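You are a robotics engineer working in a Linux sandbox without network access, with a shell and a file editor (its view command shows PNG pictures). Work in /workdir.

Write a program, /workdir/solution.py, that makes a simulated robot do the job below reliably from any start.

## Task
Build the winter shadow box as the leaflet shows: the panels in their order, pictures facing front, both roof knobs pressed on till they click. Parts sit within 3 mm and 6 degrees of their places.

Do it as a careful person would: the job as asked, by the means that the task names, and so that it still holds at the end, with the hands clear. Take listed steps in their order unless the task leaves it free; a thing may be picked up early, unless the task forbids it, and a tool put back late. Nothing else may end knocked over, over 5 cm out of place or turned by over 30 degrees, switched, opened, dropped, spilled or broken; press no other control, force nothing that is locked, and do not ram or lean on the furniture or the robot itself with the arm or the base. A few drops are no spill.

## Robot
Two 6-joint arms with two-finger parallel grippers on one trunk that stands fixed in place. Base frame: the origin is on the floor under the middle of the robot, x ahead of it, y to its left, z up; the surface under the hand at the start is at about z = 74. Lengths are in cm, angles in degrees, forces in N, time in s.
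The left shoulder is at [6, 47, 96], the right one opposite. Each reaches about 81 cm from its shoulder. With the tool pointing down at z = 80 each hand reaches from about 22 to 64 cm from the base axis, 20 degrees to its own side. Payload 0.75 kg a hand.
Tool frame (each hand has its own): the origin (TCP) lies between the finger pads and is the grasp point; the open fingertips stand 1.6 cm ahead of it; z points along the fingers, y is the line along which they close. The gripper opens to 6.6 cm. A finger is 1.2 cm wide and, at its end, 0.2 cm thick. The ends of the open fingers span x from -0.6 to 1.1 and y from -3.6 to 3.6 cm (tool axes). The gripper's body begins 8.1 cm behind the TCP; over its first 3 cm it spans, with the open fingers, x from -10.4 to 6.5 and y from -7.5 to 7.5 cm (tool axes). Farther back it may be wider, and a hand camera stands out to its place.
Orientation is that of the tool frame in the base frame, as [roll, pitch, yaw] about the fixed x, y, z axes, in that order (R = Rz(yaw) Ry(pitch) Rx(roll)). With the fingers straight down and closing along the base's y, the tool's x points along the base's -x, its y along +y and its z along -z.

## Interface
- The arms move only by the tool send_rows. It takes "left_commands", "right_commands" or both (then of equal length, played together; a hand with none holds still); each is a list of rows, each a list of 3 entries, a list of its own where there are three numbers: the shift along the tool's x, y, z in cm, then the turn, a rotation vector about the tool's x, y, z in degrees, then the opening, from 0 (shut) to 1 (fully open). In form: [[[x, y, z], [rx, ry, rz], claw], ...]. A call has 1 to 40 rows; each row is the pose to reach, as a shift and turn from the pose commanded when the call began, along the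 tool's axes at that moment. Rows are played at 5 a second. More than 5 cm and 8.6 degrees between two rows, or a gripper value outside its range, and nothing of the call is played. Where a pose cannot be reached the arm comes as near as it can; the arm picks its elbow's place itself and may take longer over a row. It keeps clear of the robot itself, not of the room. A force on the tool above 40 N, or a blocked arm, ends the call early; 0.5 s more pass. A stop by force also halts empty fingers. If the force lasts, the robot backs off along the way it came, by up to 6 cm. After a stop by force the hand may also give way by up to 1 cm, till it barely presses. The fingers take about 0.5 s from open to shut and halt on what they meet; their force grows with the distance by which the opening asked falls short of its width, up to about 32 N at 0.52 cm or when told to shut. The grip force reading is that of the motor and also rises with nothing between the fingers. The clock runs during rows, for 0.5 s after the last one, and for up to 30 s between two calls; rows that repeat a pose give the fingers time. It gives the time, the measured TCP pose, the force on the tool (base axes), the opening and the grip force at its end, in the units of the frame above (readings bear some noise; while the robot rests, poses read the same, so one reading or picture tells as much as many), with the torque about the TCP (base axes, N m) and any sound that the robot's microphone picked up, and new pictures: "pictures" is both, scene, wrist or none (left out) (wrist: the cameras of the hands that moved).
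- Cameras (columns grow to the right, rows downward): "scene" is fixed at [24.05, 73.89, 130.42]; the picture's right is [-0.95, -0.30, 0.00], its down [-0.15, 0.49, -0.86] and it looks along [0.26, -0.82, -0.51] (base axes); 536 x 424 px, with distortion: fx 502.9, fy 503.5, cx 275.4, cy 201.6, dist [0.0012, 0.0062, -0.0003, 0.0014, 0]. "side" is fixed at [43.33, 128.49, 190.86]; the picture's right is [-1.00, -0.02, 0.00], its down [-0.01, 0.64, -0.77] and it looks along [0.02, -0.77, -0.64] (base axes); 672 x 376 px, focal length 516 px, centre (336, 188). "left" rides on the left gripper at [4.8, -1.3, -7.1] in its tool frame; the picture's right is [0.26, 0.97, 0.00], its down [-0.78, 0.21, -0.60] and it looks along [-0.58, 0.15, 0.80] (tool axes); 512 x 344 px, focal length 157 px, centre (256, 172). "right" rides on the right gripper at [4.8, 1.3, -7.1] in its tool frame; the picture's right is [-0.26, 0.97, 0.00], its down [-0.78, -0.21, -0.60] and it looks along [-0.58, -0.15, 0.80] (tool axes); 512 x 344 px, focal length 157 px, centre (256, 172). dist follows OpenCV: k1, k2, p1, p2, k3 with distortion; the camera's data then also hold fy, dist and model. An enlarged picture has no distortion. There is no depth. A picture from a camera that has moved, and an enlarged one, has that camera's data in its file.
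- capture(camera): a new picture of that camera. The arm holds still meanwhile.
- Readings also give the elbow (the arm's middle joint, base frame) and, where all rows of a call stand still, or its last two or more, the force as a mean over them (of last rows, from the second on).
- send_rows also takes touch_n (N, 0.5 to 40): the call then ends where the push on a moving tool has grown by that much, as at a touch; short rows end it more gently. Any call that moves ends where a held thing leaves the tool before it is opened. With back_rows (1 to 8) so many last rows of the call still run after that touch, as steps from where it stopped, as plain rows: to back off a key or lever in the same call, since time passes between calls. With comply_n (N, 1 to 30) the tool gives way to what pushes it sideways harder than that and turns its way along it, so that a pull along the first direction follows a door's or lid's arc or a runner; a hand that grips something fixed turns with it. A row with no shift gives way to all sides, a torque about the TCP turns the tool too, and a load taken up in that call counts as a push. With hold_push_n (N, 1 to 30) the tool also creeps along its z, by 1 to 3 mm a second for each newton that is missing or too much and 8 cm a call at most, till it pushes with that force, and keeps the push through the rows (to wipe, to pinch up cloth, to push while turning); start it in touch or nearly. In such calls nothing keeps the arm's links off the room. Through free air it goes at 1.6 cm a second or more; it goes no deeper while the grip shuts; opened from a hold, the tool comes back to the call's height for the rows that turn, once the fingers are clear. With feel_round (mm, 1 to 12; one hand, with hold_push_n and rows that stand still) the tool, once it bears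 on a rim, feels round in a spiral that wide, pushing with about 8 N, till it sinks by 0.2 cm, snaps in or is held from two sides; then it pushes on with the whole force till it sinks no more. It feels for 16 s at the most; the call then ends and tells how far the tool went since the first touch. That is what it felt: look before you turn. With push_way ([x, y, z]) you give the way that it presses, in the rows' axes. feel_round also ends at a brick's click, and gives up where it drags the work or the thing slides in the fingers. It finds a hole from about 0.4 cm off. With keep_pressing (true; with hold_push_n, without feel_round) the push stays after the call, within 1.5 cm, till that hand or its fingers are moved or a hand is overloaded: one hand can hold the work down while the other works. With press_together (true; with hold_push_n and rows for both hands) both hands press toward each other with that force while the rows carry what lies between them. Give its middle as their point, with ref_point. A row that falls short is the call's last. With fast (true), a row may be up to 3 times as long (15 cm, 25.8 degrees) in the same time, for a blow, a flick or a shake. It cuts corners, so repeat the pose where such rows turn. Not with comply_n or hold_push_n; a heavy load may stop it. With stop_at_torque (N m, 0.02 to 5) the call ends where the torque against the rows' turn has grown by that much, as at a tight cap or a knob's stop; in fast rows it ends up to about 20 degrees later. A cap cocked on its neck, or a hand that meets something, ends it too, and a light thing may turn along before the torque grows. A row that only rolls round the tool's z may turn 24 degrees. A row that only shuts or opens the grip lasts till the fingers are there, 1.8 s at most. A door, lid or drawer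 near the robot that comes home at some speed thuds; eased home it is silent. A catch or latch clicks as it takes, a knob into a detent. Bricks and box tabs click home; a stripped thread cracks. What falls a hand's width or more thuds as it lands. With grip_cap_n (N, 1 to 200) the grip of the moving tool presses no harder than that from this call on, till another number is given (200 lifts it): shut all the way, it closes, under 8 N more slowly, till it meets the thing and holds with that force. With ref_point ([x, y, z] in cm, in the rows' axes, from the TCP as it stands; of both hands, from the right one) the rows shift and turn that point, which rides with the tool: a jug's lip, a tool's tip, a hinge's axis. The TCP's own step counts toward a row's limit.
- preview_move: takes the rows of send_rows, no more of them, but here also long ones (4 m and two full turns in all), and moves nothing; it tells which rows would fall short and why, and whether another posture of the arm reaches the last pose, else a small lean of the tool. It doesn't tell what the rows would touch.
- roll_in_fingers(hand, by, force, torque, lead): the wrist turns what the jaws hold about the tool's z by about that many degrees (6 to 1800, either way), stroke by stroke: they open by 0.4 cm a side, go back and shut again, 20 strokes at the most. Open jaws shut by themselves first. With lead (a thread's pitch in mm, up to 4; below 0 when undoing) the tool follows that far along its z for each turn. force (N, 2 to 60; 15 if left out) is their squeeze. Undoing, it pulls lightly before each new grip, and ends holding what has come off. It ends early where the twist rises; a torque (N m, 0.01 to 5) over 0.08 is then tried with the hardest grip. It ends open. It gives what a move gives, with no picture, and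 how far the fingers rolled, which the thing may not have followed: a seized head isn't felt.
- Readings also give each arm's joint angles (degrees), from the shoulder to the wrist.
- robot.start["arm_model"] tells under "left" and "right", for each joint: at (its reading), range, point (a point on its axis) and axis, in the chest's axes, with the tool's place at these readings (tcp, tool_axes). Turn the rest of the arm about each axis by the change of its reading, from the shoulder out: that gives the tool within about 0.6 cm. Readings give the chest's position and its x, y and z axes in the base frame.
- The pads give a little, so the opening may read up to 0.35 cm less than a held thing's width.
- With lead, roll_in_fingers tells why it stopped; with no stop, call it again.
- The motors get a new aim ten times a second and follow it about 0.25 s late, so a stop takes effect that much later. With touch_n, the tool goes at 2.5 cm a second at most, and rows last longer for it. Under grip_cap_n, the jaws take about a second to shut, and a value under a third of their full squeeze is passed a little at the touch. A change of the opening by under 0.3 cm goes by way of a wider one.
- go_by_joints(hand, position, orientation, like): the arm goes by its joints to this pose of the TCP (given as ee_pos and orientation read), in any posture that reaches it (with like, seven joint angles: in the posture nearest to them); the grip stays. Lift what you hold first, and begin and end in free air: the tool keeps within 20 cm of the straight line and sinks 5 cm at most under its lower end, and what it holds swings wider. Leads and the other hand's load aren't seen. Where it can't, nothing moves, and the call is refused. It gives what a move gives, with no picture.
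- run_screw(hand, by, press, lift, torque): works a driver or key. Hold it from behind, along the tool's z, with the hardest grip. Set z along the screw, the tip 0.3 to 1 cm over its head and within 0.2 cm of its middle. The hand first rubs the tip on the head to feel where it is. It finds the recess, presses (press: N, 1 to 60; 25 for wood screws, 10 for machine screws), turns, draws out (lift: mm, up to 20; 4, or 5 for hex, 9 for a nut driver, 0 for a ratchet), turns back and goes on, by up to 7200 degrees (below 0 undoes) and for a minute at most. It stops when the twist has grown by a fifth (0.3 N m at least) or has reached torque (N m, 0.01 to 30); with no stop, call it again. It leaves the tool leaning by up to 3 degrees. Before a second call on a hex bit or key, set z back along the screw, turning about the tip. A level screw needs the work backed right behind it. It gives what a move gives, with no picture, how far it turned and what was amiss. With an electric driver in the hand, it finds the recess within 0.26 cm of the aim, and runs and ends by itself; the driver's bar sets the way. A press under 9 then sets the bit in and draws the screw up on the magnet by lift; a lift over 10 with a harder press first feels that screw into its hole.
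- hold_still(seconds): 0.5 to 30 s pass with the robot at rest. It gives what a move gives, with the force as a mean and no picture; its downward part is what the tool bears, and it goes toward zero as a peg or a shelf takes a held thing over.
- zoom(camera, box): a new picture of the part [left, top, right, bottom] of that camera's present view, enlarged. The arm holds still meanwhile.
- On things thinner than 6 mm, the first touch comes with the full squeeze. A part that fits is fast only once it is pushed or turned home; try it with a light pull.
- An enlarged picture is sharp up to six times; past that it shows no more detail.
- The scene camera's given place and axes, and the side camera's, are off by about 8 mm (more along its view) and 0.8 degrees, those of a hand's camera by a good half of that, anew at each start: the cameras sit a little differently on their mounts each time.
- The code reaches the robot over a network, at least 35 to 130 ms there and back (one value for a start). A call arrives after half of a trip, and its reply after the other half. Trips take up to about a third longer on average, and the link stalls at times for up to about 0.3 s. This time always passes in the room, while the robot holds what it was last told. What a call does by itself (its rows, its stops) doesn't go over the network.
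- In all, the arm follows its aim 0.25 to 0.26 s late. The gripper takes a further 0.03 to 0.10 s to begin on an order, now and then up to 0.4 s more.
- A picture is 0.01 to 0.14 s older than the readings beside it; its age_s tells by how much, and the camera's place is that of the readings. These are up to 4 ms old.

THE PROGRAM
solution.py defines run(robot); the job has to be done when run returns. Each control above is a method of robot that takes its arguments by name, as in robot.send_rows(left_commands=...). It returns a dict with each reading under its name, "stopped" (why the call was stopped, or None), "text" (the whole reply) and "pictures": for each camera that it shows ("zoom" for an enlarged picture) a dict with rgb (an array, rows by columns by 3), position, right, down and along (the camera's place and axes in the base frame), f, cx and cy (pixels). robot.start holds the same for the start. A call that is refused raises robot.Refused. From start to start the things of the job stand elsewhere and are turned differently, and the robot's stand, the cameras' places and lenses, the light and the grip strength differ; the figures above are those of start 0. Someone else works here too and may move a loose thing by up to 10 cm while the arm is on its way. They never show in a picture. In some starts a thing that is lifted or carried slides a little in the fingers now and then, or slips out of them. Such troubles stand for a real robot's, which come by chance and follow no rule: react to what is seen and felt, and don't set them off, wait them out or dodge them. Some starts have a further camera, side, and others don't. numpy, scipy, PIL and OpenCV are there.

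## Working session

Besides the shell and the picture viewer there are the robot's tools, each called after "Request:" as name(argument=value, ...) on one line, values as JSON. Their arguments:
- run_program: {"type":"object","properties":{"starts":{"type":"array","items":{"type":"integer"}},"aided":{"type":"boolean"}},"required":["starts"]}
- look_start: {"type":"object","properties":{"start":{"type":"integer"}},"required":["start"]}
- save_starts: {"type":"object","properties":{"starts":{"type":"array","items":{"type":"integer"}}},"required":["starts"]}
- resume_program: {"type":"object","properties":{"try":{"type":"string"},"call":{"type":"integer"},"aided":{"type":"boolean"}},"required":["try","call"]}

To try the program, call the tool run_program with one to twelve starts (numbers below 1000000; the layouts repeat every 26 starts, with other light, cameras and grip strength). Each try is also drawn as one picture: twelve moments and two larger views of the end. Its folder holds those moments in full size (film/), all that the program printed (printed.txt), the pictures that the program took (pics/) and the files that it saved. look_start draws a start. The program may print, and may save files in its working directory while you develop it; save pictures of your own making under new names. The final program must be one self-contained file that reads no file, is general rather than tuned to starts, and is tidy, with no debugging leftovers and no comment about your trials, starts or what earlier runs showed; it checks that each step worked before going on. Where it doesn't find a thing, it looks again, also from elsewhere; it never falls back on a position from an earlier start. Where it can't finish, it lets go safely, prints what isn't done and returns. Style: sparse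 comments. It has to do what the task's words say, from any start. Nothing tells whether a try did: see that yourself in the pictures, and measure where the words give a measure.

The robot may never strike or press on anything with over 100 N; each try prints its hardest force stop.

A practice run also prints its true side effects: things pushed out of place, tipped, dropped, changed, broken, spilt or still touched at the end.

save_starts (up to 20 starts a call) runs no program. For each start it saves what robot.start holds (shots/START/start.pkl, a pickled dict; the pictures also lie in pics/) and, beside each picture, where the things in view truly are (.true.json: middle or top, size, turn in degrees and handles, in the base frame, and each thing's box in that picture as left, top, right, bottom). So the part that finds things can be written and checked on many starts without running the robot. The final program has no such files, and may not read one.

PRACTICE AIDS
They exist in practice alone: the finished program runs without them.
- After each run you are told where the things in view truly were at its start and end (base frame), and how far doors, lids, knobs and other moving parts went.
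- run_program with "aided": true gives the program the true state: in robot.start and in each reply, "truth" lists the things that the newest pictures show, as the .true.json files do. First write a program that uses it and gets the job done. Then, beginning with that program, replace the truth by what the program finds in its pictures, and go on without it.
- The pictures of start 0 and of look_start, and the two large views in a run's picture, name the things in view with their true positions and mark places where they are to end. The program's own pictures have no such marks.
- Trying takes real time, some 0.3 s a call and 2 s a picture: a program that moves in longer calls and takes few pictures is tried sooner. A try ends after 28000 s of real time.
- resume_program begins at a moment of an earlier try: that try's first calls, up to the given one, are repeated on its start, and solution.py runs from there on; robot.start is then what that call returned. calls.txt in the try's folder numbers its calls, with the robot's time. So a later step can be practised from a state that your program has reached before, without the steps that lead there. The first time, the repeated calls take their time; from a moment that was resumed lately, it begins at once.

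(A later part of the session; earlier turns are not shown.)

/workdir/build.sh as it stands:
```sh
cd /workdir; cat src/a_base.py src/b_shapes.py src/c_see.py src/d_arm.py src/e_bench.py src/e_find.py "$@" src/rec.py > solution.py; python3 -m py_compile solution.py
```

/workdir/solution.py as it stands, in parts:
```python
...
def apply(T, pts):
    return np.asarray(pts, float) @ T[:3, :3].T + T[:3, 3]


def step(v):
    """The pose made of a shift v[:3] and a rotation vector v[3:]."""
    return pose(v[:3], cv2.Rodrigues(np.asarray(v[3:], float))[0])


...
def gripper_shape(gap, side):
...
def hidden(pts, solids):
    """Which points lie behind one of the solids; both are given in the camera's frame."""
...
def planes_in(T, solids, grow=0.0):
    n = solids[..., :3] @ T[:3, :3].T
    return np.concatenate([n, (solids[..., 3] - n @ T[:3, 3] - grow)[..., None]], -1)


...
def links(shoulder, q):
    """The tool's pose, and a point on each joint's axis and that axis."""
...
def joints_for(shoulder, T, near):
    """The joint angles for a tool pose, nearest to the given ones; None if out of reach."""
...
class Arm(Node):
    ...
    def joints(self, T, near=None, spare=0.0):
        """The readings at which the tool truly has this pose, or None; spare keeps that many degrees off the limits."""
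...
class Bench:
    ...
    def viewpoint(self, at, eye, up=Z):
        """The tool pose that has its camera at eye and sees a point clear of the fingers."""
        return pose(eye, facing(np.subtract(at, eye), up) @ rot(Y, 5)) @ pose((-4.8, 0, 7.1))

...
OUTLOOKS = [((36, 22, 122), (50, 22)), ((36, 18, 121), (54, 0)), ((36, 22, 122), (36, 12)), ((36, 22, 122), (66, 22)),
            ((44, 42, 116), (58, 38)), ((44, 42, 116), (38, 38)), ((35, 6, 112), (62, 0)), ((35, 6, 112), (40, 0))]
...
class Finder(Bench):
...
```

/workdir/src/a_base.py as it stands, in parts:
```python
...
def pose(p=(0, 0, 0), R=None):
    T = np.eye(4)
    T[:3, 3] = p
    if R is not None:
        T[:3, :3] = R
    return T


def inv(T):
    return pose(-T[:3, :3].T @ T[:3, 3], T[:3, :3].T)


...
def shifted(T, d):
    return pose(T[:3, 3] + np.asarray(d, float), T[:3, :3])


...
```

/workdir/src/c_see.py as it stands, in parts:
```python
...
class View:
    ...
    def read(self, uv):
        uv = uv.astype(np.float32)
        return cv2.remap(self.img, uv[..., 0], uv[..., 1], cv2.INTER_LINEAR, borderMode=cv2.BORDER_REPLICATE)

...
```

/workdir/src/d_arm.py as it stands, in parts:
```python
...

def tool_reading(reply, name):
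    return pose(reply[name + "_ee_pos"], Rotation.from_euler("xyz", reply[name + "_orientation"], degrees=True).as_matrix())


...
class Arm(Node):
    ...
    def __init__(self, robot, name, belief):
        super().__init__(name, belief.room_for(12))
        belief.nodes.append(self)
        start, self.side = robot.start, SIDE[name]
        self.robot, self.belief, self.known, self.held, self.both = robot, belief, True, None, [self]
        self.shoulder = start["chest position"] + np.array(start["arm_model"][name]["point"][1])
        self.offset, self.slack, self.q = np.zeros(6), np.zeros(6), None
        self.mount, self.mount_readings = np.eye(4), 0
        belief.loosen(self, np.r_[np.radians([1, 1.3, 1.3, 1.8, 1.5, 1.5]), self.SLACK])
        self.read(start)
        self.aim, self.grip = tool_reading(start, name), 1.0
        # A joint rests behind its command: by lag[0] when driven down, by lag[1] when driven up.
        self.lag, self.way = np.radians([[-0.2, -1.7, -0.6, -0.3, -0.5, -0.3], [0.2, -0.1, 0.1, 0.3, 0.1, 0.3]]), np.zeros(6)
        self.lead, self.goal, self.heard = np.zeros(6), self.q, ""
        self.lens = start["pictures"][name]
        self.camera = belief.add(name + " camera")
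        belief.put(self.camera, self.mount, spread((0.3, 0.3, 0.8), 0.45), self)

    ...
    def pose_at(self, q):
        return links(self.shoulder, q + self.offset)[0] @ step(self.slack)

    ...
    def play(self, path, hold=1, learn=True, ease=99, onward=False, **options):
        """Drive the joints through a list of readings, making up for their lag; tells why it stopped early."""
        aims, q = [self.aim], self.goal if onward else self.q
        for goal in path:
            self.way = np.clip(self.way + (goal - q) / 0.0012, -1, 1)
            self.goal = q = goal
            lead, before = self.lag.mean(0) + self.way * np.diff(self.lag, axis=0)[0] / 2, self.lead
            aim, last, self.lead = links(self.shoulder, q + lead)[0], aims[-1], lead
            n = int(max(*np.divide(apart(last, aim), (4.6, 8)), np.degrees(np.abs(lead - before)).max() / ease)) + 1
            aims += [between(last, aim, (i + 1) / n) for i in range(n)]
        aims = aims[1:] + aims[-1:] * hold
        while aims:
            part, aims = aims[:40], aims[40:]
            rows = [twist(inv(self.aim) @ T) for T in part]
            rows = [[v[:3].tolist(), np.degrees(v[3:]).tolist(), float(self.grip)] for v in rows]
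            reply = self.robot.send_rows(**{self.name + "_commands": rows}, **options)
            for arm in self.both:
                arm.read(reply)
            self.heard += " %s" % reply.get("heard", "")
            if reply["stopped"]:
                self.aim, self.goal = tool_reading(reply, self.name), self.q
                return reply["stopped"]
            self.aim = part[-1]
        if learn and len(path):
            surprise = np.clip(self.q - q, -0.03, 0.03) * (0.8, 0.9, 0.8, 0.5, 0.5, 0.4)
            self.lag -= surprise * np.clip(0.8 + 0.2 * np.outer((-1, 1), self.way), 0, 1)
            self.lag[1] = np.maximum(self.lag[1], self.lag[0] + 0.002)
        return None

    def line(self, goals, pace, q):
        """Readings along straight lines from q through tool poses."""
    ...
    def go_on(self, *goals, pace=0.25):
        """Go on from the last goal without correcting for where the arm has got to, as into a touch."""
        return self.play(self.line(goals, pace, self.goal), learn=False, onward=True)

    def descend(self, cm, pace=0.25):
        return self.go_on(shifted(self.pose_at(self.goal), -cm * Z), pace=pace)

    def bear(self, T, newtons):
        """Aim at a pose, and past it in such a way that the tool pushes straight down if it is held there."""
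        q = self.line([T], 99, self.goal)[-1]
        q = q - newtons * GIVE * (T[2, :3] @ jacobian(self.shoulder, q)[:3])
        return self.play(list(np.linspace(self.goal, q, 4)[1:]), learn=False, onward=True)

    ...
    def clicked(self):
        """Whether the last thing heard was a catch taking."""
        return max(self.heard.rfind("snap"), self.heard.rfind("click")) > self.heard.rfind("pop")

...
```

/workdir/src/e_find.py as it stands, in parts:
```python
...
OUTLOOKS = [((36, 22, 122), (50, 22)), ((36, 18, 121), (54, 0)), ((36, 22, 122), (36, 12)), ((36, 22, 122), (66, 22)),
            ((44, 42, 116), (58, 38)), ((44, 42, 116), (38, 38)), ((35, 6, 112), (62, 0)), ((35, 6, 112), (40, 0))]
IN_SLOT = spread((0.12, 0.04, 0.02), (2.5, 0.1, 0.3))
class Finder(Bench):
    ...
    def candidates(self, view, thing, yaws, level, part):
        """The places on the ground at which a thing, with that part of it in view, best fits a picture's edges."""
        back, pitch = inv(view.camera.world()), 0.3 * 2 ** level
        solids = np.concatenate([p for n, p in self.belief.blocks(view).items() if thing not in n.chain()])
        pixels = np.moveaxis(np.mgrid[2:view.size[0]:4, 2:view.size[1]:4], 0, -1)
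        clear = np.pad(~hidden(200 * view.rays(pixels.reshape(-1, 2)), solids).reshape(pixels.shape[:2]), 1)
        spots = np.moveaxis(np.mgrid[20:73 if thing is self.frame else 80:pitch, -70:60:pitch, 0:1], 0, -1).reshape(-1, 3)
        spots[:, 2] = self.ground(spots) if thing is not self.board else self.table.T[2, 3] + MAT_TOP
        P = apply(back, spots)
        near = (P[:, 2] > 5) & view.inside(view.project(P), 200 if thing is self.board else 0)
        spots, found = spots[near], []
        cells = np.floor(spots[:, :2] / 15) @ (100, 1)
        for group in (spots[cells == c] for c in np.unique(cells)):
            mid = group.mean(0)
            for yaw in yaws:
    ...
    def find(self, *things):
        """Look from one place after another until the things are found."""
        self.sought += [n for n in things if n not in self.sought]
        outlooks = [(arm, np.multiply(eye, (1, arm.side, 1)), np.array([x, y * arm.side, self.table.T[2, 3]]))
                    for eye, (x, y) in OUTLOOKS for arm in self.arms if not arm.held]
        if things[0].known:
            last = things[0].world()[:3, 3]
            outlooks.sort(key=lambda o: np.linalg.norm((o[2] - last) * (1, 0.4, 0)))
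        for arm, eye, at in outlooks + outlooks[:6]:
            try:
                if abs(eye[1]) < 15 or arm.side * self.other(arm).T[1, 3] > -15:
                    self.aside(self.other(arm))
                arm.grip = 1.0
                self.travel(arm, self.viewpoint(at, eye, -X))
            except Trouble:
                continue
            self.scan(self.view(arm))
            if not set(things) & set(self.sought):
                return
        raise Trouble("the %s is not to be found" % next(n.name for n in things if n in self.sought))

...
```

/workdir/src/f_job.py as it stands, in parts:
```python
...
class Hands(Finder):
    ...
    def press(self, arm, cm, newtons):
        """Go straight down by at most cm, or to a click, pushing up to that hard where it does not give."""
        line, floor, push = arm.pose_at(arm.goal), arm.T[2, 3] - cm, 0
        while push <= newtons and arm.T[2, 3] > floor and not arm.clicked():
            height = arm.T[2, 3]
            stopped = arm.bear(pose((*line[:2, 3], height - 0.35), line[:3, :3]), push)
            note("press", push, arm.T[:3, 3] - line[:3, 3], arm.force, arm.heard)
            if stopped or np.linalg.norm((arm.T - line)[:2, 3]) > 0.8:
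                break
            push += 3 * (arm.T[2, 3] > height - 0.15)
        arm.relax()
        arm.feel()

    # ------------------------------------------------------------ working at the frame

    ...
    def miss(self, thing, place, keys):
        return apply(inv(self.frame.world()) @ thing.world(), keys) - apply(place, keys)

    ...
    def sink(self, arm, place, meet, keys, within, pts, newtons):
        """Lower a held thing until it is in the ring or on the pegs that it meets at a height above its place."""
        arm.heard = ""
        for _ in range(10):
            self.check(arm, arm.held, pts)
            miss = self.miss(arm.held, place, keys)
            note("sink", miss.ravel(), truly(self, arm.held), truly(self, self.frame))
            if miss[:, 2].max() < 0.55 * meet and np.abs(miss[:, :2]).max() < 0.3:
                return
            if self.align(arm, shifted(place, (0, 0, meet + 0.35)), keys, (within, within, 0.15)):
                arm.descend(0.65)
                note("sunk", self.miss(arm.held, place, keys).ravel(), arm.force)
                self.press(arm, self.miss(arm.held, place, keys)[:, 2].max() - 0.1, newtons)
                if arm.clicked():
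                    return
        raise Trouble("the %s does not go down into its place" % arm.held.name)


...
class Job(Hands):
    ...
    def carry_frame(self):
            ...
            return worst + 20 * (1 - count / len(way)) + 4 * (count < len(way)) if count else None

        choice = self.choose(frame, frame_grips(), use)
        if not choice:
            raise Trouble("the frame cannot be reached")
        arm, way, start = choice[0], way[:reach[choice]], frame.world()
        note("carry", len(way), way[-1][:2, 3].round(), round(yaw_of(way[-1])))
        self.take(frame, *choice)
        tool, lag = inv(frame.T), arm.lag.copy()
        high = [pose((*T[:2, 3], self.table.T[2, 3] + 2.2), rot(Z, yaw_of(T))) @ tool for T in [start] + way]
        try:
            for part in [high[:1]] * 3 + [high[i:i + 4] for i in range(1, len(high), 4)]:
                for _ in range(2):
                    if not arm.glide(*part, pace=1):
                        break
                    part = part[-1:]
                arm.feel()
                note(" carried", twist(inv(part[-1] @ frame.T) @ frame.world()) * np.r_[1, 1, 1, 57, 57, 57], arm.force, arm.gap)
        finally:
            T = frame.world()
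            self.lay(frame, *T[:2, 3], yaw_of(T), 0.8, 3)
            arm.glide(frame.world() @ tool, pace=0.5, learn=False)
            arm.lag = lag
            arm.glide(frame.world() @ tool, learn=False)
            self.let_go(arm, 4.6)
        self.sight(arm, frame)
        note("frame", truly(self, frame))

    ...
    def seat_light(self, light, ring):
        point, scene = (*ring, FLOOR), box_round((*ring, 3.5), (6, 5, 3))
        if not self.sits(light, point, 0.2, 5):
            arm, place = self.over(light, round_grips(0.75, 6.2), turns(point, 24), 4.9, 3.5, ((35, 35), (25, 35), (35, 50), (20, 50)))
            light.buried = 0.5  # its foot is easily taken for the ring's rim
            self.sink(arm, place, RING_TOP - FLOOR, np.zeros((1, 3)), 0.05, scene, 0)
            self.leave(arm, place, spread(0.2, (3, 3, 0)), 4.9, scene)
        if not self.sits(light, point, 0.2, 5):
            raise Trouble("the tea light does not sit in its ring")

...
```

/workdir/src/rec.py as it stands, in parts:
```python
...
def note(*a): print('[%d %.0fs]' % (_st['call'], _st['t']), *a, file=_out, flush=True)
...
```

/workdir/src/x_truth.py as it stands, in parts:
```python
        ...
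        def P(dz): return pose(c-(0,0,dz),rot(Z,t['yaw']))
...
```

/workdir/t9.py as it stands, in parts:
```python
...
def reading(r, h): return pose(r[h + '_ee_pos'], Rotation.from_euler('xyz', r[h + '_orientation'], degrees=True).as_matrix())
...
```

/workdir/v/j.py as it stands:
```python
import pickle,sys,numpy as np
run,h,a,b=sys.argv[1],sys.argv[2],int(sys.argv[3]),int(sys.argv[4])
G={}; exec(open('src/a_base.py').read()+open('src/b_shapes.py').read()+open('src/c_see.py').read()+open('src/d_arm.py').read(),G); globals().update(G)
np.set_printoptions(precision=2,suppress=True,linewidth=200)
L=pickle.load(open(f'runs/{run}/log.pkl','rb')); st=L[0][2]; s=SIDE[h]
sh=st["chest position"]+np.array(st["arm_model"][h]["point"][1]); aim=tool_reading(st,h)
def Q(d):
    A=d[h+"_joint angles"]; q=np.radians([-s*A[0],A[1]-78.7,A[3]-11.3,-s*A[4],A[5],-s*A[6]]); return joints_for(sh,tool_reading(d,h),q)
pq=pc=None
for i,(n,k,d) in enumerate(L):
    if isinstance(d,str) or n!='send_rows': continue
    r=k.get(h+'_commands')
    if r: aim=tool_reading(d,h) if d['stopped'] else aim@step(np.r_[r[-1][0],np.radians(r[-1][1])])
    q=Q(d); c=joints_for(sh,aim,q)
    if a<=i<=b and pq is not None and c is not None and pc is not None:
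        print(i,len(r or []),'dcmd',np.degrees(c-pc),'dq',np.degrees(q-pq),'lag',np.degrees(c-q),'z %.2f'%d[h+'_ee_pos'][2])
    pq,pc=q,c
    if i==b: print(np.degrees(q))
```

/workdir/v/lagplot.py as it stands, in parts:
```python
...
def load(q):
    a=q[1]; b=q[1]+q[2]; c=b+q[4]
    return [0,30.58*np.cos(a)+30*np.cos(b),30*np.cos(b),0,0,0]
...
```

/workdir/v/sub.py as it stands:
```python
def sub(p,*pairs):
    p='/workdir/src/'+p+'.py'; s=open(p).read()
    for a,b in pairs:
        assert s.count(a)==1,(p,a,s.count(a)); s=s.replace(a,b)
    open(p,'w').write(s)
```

```bash
cd /workdir
python3 - <<'E'
exec(open('v/sub.py').read())
sub('d_arm',
('''def tool_reading(reply, name):''','''def lag(q, way):
    """How far each joint rests behind its command when driven one way (1) or the other (-1); the arm's weight adds to it."""
    out = (math.cos(q[1]) + math.cos(q[1] + q[2])) / 2 - 0.8
    return np.radians([0, -0.75 - 2.5 * out, out, 0, -0.1 - 0.7 * out, 0] + way * (0.14, 1.15 + 1.1 * out, 0.38, 0.16, 0.2, 0.17))


def tool_reading(reply, name):'''),
('''        # A joint rests behind its command: by lag[0] when driven down, by lag[1] when driven up.
        self.lag, self.way = np.radians([[-0.2, -1.7, -0.6, -0.3, -0.5, -0.3], [0.2, -0.1, 0.1, 0.3, 0.1, 0.3]]), np.zeros(6)
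        self.lead, self.goal, self.heard = np.zeros(6), self.q, ""
''','''        self.trim, self.way, self.lead = np.zeros((3, 6))
        self.goal, self.heard = self.q, ""
'''),
('''self.lag.mean(0) + self.way * np.diff(self.lag, axis=0)[0] / 2, self.lead''','''self.trim + lag(q, self.way), self.lead'''),
('''            surprise = np.clip(self.q - q, -0.03, 0.03) * (0.8, 0.9, 0.8, 0.5, 0.5, 0.4)
            self.lag -= surprise * np.clip(0.8 + 0.2 * np.outer((-1, 1), self.way), 0, 1)
            self.lag[1] = np.maximum(self.lag[1], self.lag[0] + 0.002)
''','''            self.trim = self.trim - np.clip(self.q - q, -0.03, 0.03) * (0.5, 0.65, 0.45, 0.5, 0.35, 0.4)
'''),
('''    def descend(self, cm, pace=0.25):
        return self.go_on(shifted(self.pose_at(self.goal), -cm * Z), pace=pace)

''',''),
)
sub('f_job',
('''        line, floor, push = arm.pose_at(arm.goal), arm.T[2, 3] - cm, 0
        while push <= newtons and arm.T[2, 3] > floor and not arm.clicked():
            height = arm.T[2, 3]
            stopped = arm.bear(pose((*line[:2, 3], height - 0.35), line[:3, :3]), push)
            note("press", push, arm.T[:3, 3] - line[:3, 3], arm.force, arm.heard)
            if stopped or np.linalg.norm((arm.T - line)[:2, 3]) > 0.8:
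                break
            push += 3 * (arm.T[2, 3] > height - 0.15)
''','''        line, floor, push = arm.pose_at(arm.goal), arm.T[2, 3] - cm, 0
        aim = line.copy()
        while push <= newtons and arm.T[2, 3] > floor and not arm.clicked():
            height = arm.T[2, 3]
            aim[2, 3] = min(aim[2, 3], height - 0.35)
            stopped, drift = arm.bear(aim, push), (arm.T - line)[:2, 3]
            note("press", push, arm.T[:3, 3] - line[:3, 3], arm.force, arm.heard)
            if stopped or np.linalg.norm(drift) > 0.8:
                break
            aim[:2, 3] = line[:2, 3] + np.clip((aim - line)[:2, 3] - 0.6 * drift, -0.3, 0.3)
            push += max(1, newtons / 6) * (arm.T[2, 3] > height - 0.12)
'''),
('''            if miss[:, 2].max() < 0.55 * meet and''','''            if miss[:, 2].max() < 0.65 * meet and'''),
('''                arm.descend(0.65)
                note("sunk", self.miss(arm.held, place, keys).ravel(), arm.force)
                self.press(arm, self.miss(arm.held, place, keys)[:, 2].max() - 0.1, newtons)
''','''                self.press(arm, self.miss(arm.held, place, keys)[:, 2].max() - 0.15, newtons)
                note("sunk", self.miss(arm.held, place, keys).ravel(), arm.force)
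'''),
("tool, lag = inv(frame.T), arm.lag.copy()","tool, trim = inv(frame.T), arm.trim"),
("arm.lag = lag","arm.trim = trim"),
("np.zeros((1, 3)), 0.05, scene, 0)","np.zeros((1, 3)), 0.05, scene, 3)"),
)
E
grep -n "descend\|\.lag" src/*.py fake.py tf.py; cat fake.py | head -60
```

```text
# kinematic dry run without pictures: checks the planning code
import pickle,sys,os,numpy as np,time
D='/tmp/dry'+sys.argv[1]; os.makedirs(D,exist_ok=True)
from tab import truth
st=int(sys.argv[1]); start=pickle.load(open(f'shots/{st}/start.pkl','rb')); start['truth']=truth(st)
src=open('solution.py').read(); os.chdir(D); G={}; exec(src,G); globals().update({k:v for k,v in G.items() if not k.startswith('__')})
class Fake:
    class Refused(Exception): pass
    def __init__(s):
        s.start=start; s.r={k:v for k,v in start.items() if k!='truth'}; s.r['pictures']={}; s.C={h:tool_reading(start,h) for h in SIDE}; s.q={h:None for h in SIDE}
    def send_rows(s,**k):
        for h,sd in SIDE.items():
            rows=k.get(h+'_commands')
            if not rows: continue
            assert len(rows)<=40; prev=np.eye(4)
            for a in rows:
                T=step(np.r_[a[0],np.radians(a[1])]); d=apart(prev,T); assert d[0]<5 and d[1]<8.6,d; prev=T
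            s.C[h]=T=s.C[h]@prev; q=joints_for(np.array([6,47*sd,96.]),T,np.array([-.7*sd,-1,1,0,1,0])); q=np.degrees(q)
            s.r=dict(s.r); s.r[h+'_ee_pos']=T[:3,3].tolist(); s.r[h+'_orientation']=Rotation.from_matrix(T[:3,:3]).as_euler('xyz',degrees=True).tolist()
            s.r[h+'_joint angles']=[-sd*q[0],q[1]+78.7,0,q[2]+11.3,-sd*q[3],q[4],-sd*q[5]]; s.r[h+'_finger_gap']=6.6*a[2] or G.get('W',.13);s.r['heard']='snap' if G.get('W')==1.7 else ''; s.r['time']+=.2*len(rows)+.5
        return s.r
    def capture(s,**k): return s.r
    zoom=capture
exec(open('/workdir/src/x_truth.py').read(),G)
G['Finder'].survey=lambda s:G['from_truth'](s,start['truth'])
G['Bench'].look=lambda s,a,p=None,m=1:{n:1 for n in s.things}
_take=G['Hands'].take
def take(s,t,a,g):
    G['W']={'frame':1.78,'tea light':3.6,'knob':1.7,'roof':1.45 if g.gap<6 else 5.55}.get(t.name,.13); _take(s,t,a,g)
G['Hands'].take=take
G['run'](Fake())
print(''.join(l.replace('array','').replace('np.float64','').replace(' ','').replace('\n','')[:170]+'\n' for l in open('notes.txt') if any(w in l for w in sys.argv[2:])))
```

```bash
cd /workdir && python3 - <<'E'
s=open('fake.py').read()
s=s.replace("""s.C[h]=T=s.C[h]@prev; q=joints_for(np.array([6,47*sd,96.]),T,np.array([-.7*sd,-1,1,0,1,0])); q=np.degrees(q)""",
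"""sh=np.array([6,47*sd,96.]); q=s.q[h] if s.q[h] is not None else joints_for(sh,s.C[h],np.array([-.7*sd,-1,1,0,1,0]))
            for a in rows:
                c=joints_for(sh,s.C[h]@step(np.r_[a[0],np.radians(a[1])]),q)
                if c is not None: q=np.clip(q,c-lag(q,np.ones(6)),c-lag(q,-np.ones(6)))
            s.C[h]=s.C[h]@prev; s.q[h]=q; T=links(sh,q)[0]; q=np.degrees(q)""")
open('fake.py','w').write(s)
E
sh build.sh src/f_job.py; cat dryall.sh; time sh dryall.sh 2>&1 | tail -30
cat > v/cover.py <<'E'
import pickle,sys,numpy as np,os
src=open('/workdir/solution.py').read(); start=pickle.load(open('/workdir/shots/0/start.pkl','rb')); os.chdir('/tmp'); G={}; exec(src,G); globals().update({k:v for k,v in G.items() if not k.startswith('__')})
class R: pass
r=R(); r.start=start; b=Finder(r); arm=b.left
xs,ys=np.arange(19,80,3),np.arange(60,-31,-3); N=np.zeros((len(xs),len(ys)),int)
for eye,(x,y) in OUTLOOKS:
    T=b.viewpoint((x,y,74),np.array(eye),-X); q=arm.joints(T); print(eye,(x,y),None if q is None else np.degrees(q).round())
    if q is None: continue
    C=T@arm.camera.T; P=apply(inv(C),[(u,v,75) for u in xs for v in ys]); uv=157*P[:,:2]/P[:,2:]+(256,172)
    ok=(uv[:,0]>120)&(uv[:,0]<392)&(uv[:,1]>4)&(uv[:,1]<184)&(P[:,2]>0)&(np.linalg.norm(P,axis=1)<62)&~hidden(P,planes_in(inv(arm.camera.T),gripper_shape(6.6,1).solids))
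    N+=ok.reshape(N.shape)
print('  ',''.join('%3d'%y for y in ys))
for x,row in zip(xs,N): print(x,''.join('%3d'%v for v in row))
E
python3 v/cover.py
```

```text
seq 0 25 | xargs -P2 -I{} sh -c 'python3 fake.py {} TROUBLE > /tmp/dry{}.out 2>&1; echo {} $(grep -v -E "^cpu|is built" /tmp/dry{}.out | tail -6 | cut -c1-90) $(grep -o "choose [a-z ]* (.[a-z]*., np.float64([0-9.]*)" /tmp/dry{}/notes.txt | sed "s/.*(//; s/)//" | sort -n | tail -1)' | tr '\n' ';'
0 7.5;1 7.4;2 7.5;3 7.7;4 7.5;5 15.8;6 8.5;7 7.5;8 7.5;9 7.5;10 8.0;11 8.4;12 11.4;13 7.5;14 9.7;15 14.2;16 13.7;17 7.4;18 7.5;19 7.5;20 7.5;21 7.5;22 7.5;23 11.8;24 8.2;25 8.7;(36, 22, 122) (50, 22) [-38. -64.  41.   7. 105. -36.]
(36, 18, 121) (54, 0) [-38. -69.  51.  -7.  84. -41.]
(36, 22, 122) (36, 12) [-32. -62.  40. -13. 110. -36.]
(36, 22, 122) (66, 22) [-41. -71.  50.  17.  90. -38.]
(44, 42, 116) (58, 38) [ -5. -70.  61.  -4.  85.  -6.]
(44, 42, 116) (38, 38) [ -5. -58.  47.  -7. 113.  -6.]
(35, 6, 112) (62, 0) [-56. -55.  47.  20.  74. -59.]
(35, 6, 112) (40, 0) [-50. -43.  28.  -4.  97. -50.]
    60 57 54 51 48 45 42 39 36 33 30 27 24 21 18 15 12  9  6  3  0 -3 -6 -9-12-15-18-21-24-27-30
19   0  0  0  0  0  0  0  0  1  1  1  0  0  0  0  0  0  0  0  0  0  0  0  0  0  0  0  0  0  0  0
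22   1  1  1  0  0  0  0  0  1  1  1  1  1  1  1  1  0  0  0  0  0  0  0  0  0  0  0  0  0  0  0
25   1  1  1  1  1  1  1  1  1  1  1  1  1  1  1  1  1  1  1  1  1  0  0  0  0  0  0  0  0  0  0
28   1  1  1  1  1  1  2  2  2  2  2  1  1  1  2  2  2  2  2  1  1  1  1  1  1  1  0  0  0  0  0
31   1  1  1  1  1  2  3  2  2  2  2  2  2  3  3  2  2  2  2  2  2  2  2  1  1  1  1  0  0  0  0
34   1  1  1  1  2  3  3  3  3  3  2  2  3  4  3  3  3  3  2  2  2  2  2  2  2  2  2  0  0  0  0
37   1  1  1  2  3  3  3  3  3  3  3  4  5  5  4  4  4  4  2  2  2  2  2  2  2  2  2  1  1  1  0
40   1  1  2  3  3  3  3  3  3  3  3  5  5  5  5  5  5  5  3  3  3  3  2  2  2  2  2  1  1  1  0
43   1  3  3  4  4  3  3  3  3  3  5  5  5  5  5  6  5  5  4  4  4  4  3  3  3  2  2  1  1  1  0
46   2  3  4  4  4  5  5  5  4  5  5  5  5  6  6  6  6  6  5  4  4  4  4  4  3  3  3  2  1  1  1
49   2  4  4  5  5  5  5  5  7  7  7  7  7  6  6  6  6  6  5  5  5  5  4  4  3  3  2  2  1  1  1
52   2  4  5  5  5  5  5  7  6  7  7  8  8  8  8  8  6  6  5  5  5  5  5  5  5  3  2  2  1  1  1
55   1  1  4  4  4  4  5  5  6  6  7  6  6  6  8  8  8  8  6  6  5  4  5  5  5  3  3  2  1  1  1
58   1  2  4  4  4  5  5  5  5  7  7  6  6  6  7  7  7  8  6  6  6  5  5  5  3  2  1  2  2  2  2
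61   1  2  2  4  4  5  5  5  7  7  7  7  6  6  7  7  7  7  7  6  6  5  5  5  2  2  1  1  1  1  2
64   1  1  1  1  3  5  6  6  6  6  7  7  6  6  6  7  7  7  7  6  6  5  5  3  2  1  1  1  1  1  1
67   1  1  1  1  1  3  5  5  5  6  6  6  6  6  6  6  6  7  7  6  6  5  3  3  2  1  1  1  1  1  1
70   1  1  1  1  1  1  3  4  4  4  4  4  5  5  5  6  6  6  6  7  6  3  3  2  2  1  1  1  1  1  1
73   1  1  1  1  1  1  1  1  4  4  4  4  5  5  5  5  5  6  5  2  2  1  2  2  2  1  1  1  1  1  0
76   1  1  1  1  1  1  1  1  1  1  2  2  5  5  5  5  3  3  1  1  1  1  1  1  2  2  1  1  0  0  0
79   1  1  1  1  1  1  1  1  1  1  1  2  1  1  2  2  2  1  1  1  1  1  1  1  1  1  1  0  0  0  0
real	1m32.721s
user	2m56.628s
sys	0m2.188s
```

```bash
cd /workdir && cat > v/cover2.py <<'E'
exec(open('/workdir/v/cover.py').read().split('for eye')[0])
def cov(eye,at,up):
    T=b.viewpoint((*at,74),np.array(eye),up); q=arm.joints(T,spare=5)
    if q is None or q[2]<.6: return None,None
    C=T@arm.camera.T; P=apply(inv(C),[(u,v,75) for u in xs for v in ys]); uv=157*P[:,:2]/P[:,2:]+(256,172)
    ok=(uv[:,0]>120)&(uv[:,0]<392)&(uv[:,1]>4)&(uv[:,1]<184)&(P[:,2]>0)&(np.linalg.norm(P,axis=1)<56)&~hidden(P,planes_in(inv(arm.camera.T),gripper_shape(6.6,1).solids))
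    return ok.reshape(N.shape),q
for name,m in (('mid',(xs[:,None]<35)&(ys>-10)&(ys<25)),('side',(xs[:,None]<35)&(ys>20)&(ys<55))):
  res=[]
  for eye in itertools.product((26,30,34,38,42),(6,12,18,26,34,42),(112,118)):
    for at in itertools.product((22,26,30,34),(0,6,12,20,30,38)):
        for un,up in (('-X',-X),('X',X)):
            ok,q=cov(eye,at,up)
            if ok is not None: res.append(((ok&m).sum()/m.sum()+.001*ok.sum(),eye,at,un,np.degrees(q).round()))
  res.sort(key=lambda r:-r[0])
  for un in ('-X','X'):
    for r in [r for r in res if r[3]==un][:4]: print(name,r)
E
python3 v/cover2.py
```

```text
mid (np.float64(1.232), (34, 18, 118), (26, 12), '-X', array([-37., -58.,  44., -16., 111., -41.]))
mid (np.float64(1.231), (26, 12, 118), (26, 6), '-X', array([-52., -65.,  52.,  -9., 100., -54.]))
mid (np.float64(1.231), (26, 18, 118), (26, 12), '-X', array([-47., -75.,  66.,  -9.,  97., -47.]))
mid (np.float64(1.231), (30, 12, 118), (26, 6), '-X', array([-47., -57.,  41., -13., 107., -50.]))
mid (np.float64(1.205), (26, 6, 118), (34, 6), 'X', array([-74., -64.,  54.,  15.,  96., 108.]))
mid (np.float64(1.205), (26, 12, 118), (34, 12), 'X', array([-71., -76.,  70.,  14.,  91., 110.]))
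mid (np.float64(1.204), (34, 18, 118), (34, 20), 'X', array([-53., -76.,  67.,   6.,  98., 128.]))
mid (np.float64(1.203), (30, 6, 118), (34, 6), 'X', array([-67., -60.,  46.,  10., 100., 115.]))
side (np.float64(1.236), (38, 34, 118), (30, 30), '-X', array([-17., -66.,  57., -10., 113., -19.]))
side (np.float64(1.2271111111111113), (30, 34, 118), (30, 30), '-X', array([-22., -85.,  78.,  -7., 100., -22.]))
side (np.float64(1.2231111111111113), (34, 34, 118), (30, 30), '-X', array([-19., -76.,  68.,  -8., 106., -20.]))
side (np.float64(1.223), (26, 34, 118), (26, 30), '-X', array([-25., -92.,  85.,  -7., 100., -25.]))
side (np.float64(1.213), (26, 26, 118), (34, 30), 'X', array([-61., -99.,  93.,  16.,  93., 120.]))
side (np.float64(1.208), (30, 26, 118), (34, 30), 'X', array([-52., -94.,  87.,  11.,  94., 129.]))
side (np.float64(1.201), (34, 26, 118), (34, 30), 'X', array([-45., -87.,  80.,   7.,  97., 136.]))
side (np.float64(1.199), (38, 26, 118), (34, 30), 'X', array([-39., -80.,  70.,   4., 103., 142.]))
```

```bash
cd /workdir && python3 - <<'E'
exec(open('v/sub.py').read())
sub('e_find',
('''((35, 6, 112), (62, 0)), ((35, 6, 112), (40, 0))]''','''((30, 14, 117), (26, 8)), ((34, 34, 117), (28, 32)),
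            ((35, 6, 112), (62, 0)), ((35, 6, 112), (40, 0))]'''),
("np.mgrid[20:73","np.mgrid[18:73"),
('''            outlooks.sort(key=lambda o: np.linalg.norm((o[2] - last) * (1, 0.4, 0)))
''','''            outlooks += [(arm, np.array([min(last[0], 44), last[1] + 9 * arm.side, 112]), last) for arm in self.arms if not arm.held]
            outlooks.sort(key=lambda o: np.linalg.norm((o[2] - last) * (1, 0.4, 0)) - 0.05 * o[0].side * last[1])
'''),
)
E
sh build.sh src/f_job.py; python3 v/cover.py | tail -22 | head -9
```

```text
    60 57 54 51 48 45 42 39 36 33 30 27 24 21 18 15 12  9  6  3  0 -3 -6 -9-12-15-18-21-24-27-30
19   1  1  1  1  1  1  1  1  3  3  3  2  2  2  2  1  1  1  1  1  1  1  1  1  1  1  0  0  0  0  0
22   2  2  2  1  1  1  1  1  3  3  3  3  3  3  3  3  2  2  1  1  1  1  1  1  1  1  1  1  0  0  0
25   2  2  2  2  2  2  2  3  3  3  3  3  3  3  3  3  3  3  3  3  2  1  1  1  1  1  1  1  1  0  0
28   2  2  2  2  2  2  4  4  4  4  4  3  3  3  4  4  4  4  4  3  2  2  2  2  2  2  1  1  1  0  0
31   2  2  2  2  2  3  5  4  4  4  4  4  4  5  5  4  4  4  4  4  3  3  3  2  2  2  2  1  1  0  0
34   2  2  2  2  3  5  5  5  5  5  4  4  5  6  5  5  5  5  4  4  3  3  3  3  3  3  3  1  1  0  0
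37   2  2  2  3  5  5  5  5  5  5  5  6  7  7  6  6  6  6  4  4  3  3  3  3  3  3  3  2  2  1  0
40   2  2  3  4  5  5  5  5  5  5  5  7  7  7  7  7  7  7  5  5  4  4  3  3  3  3  3  2  2  1  0
```

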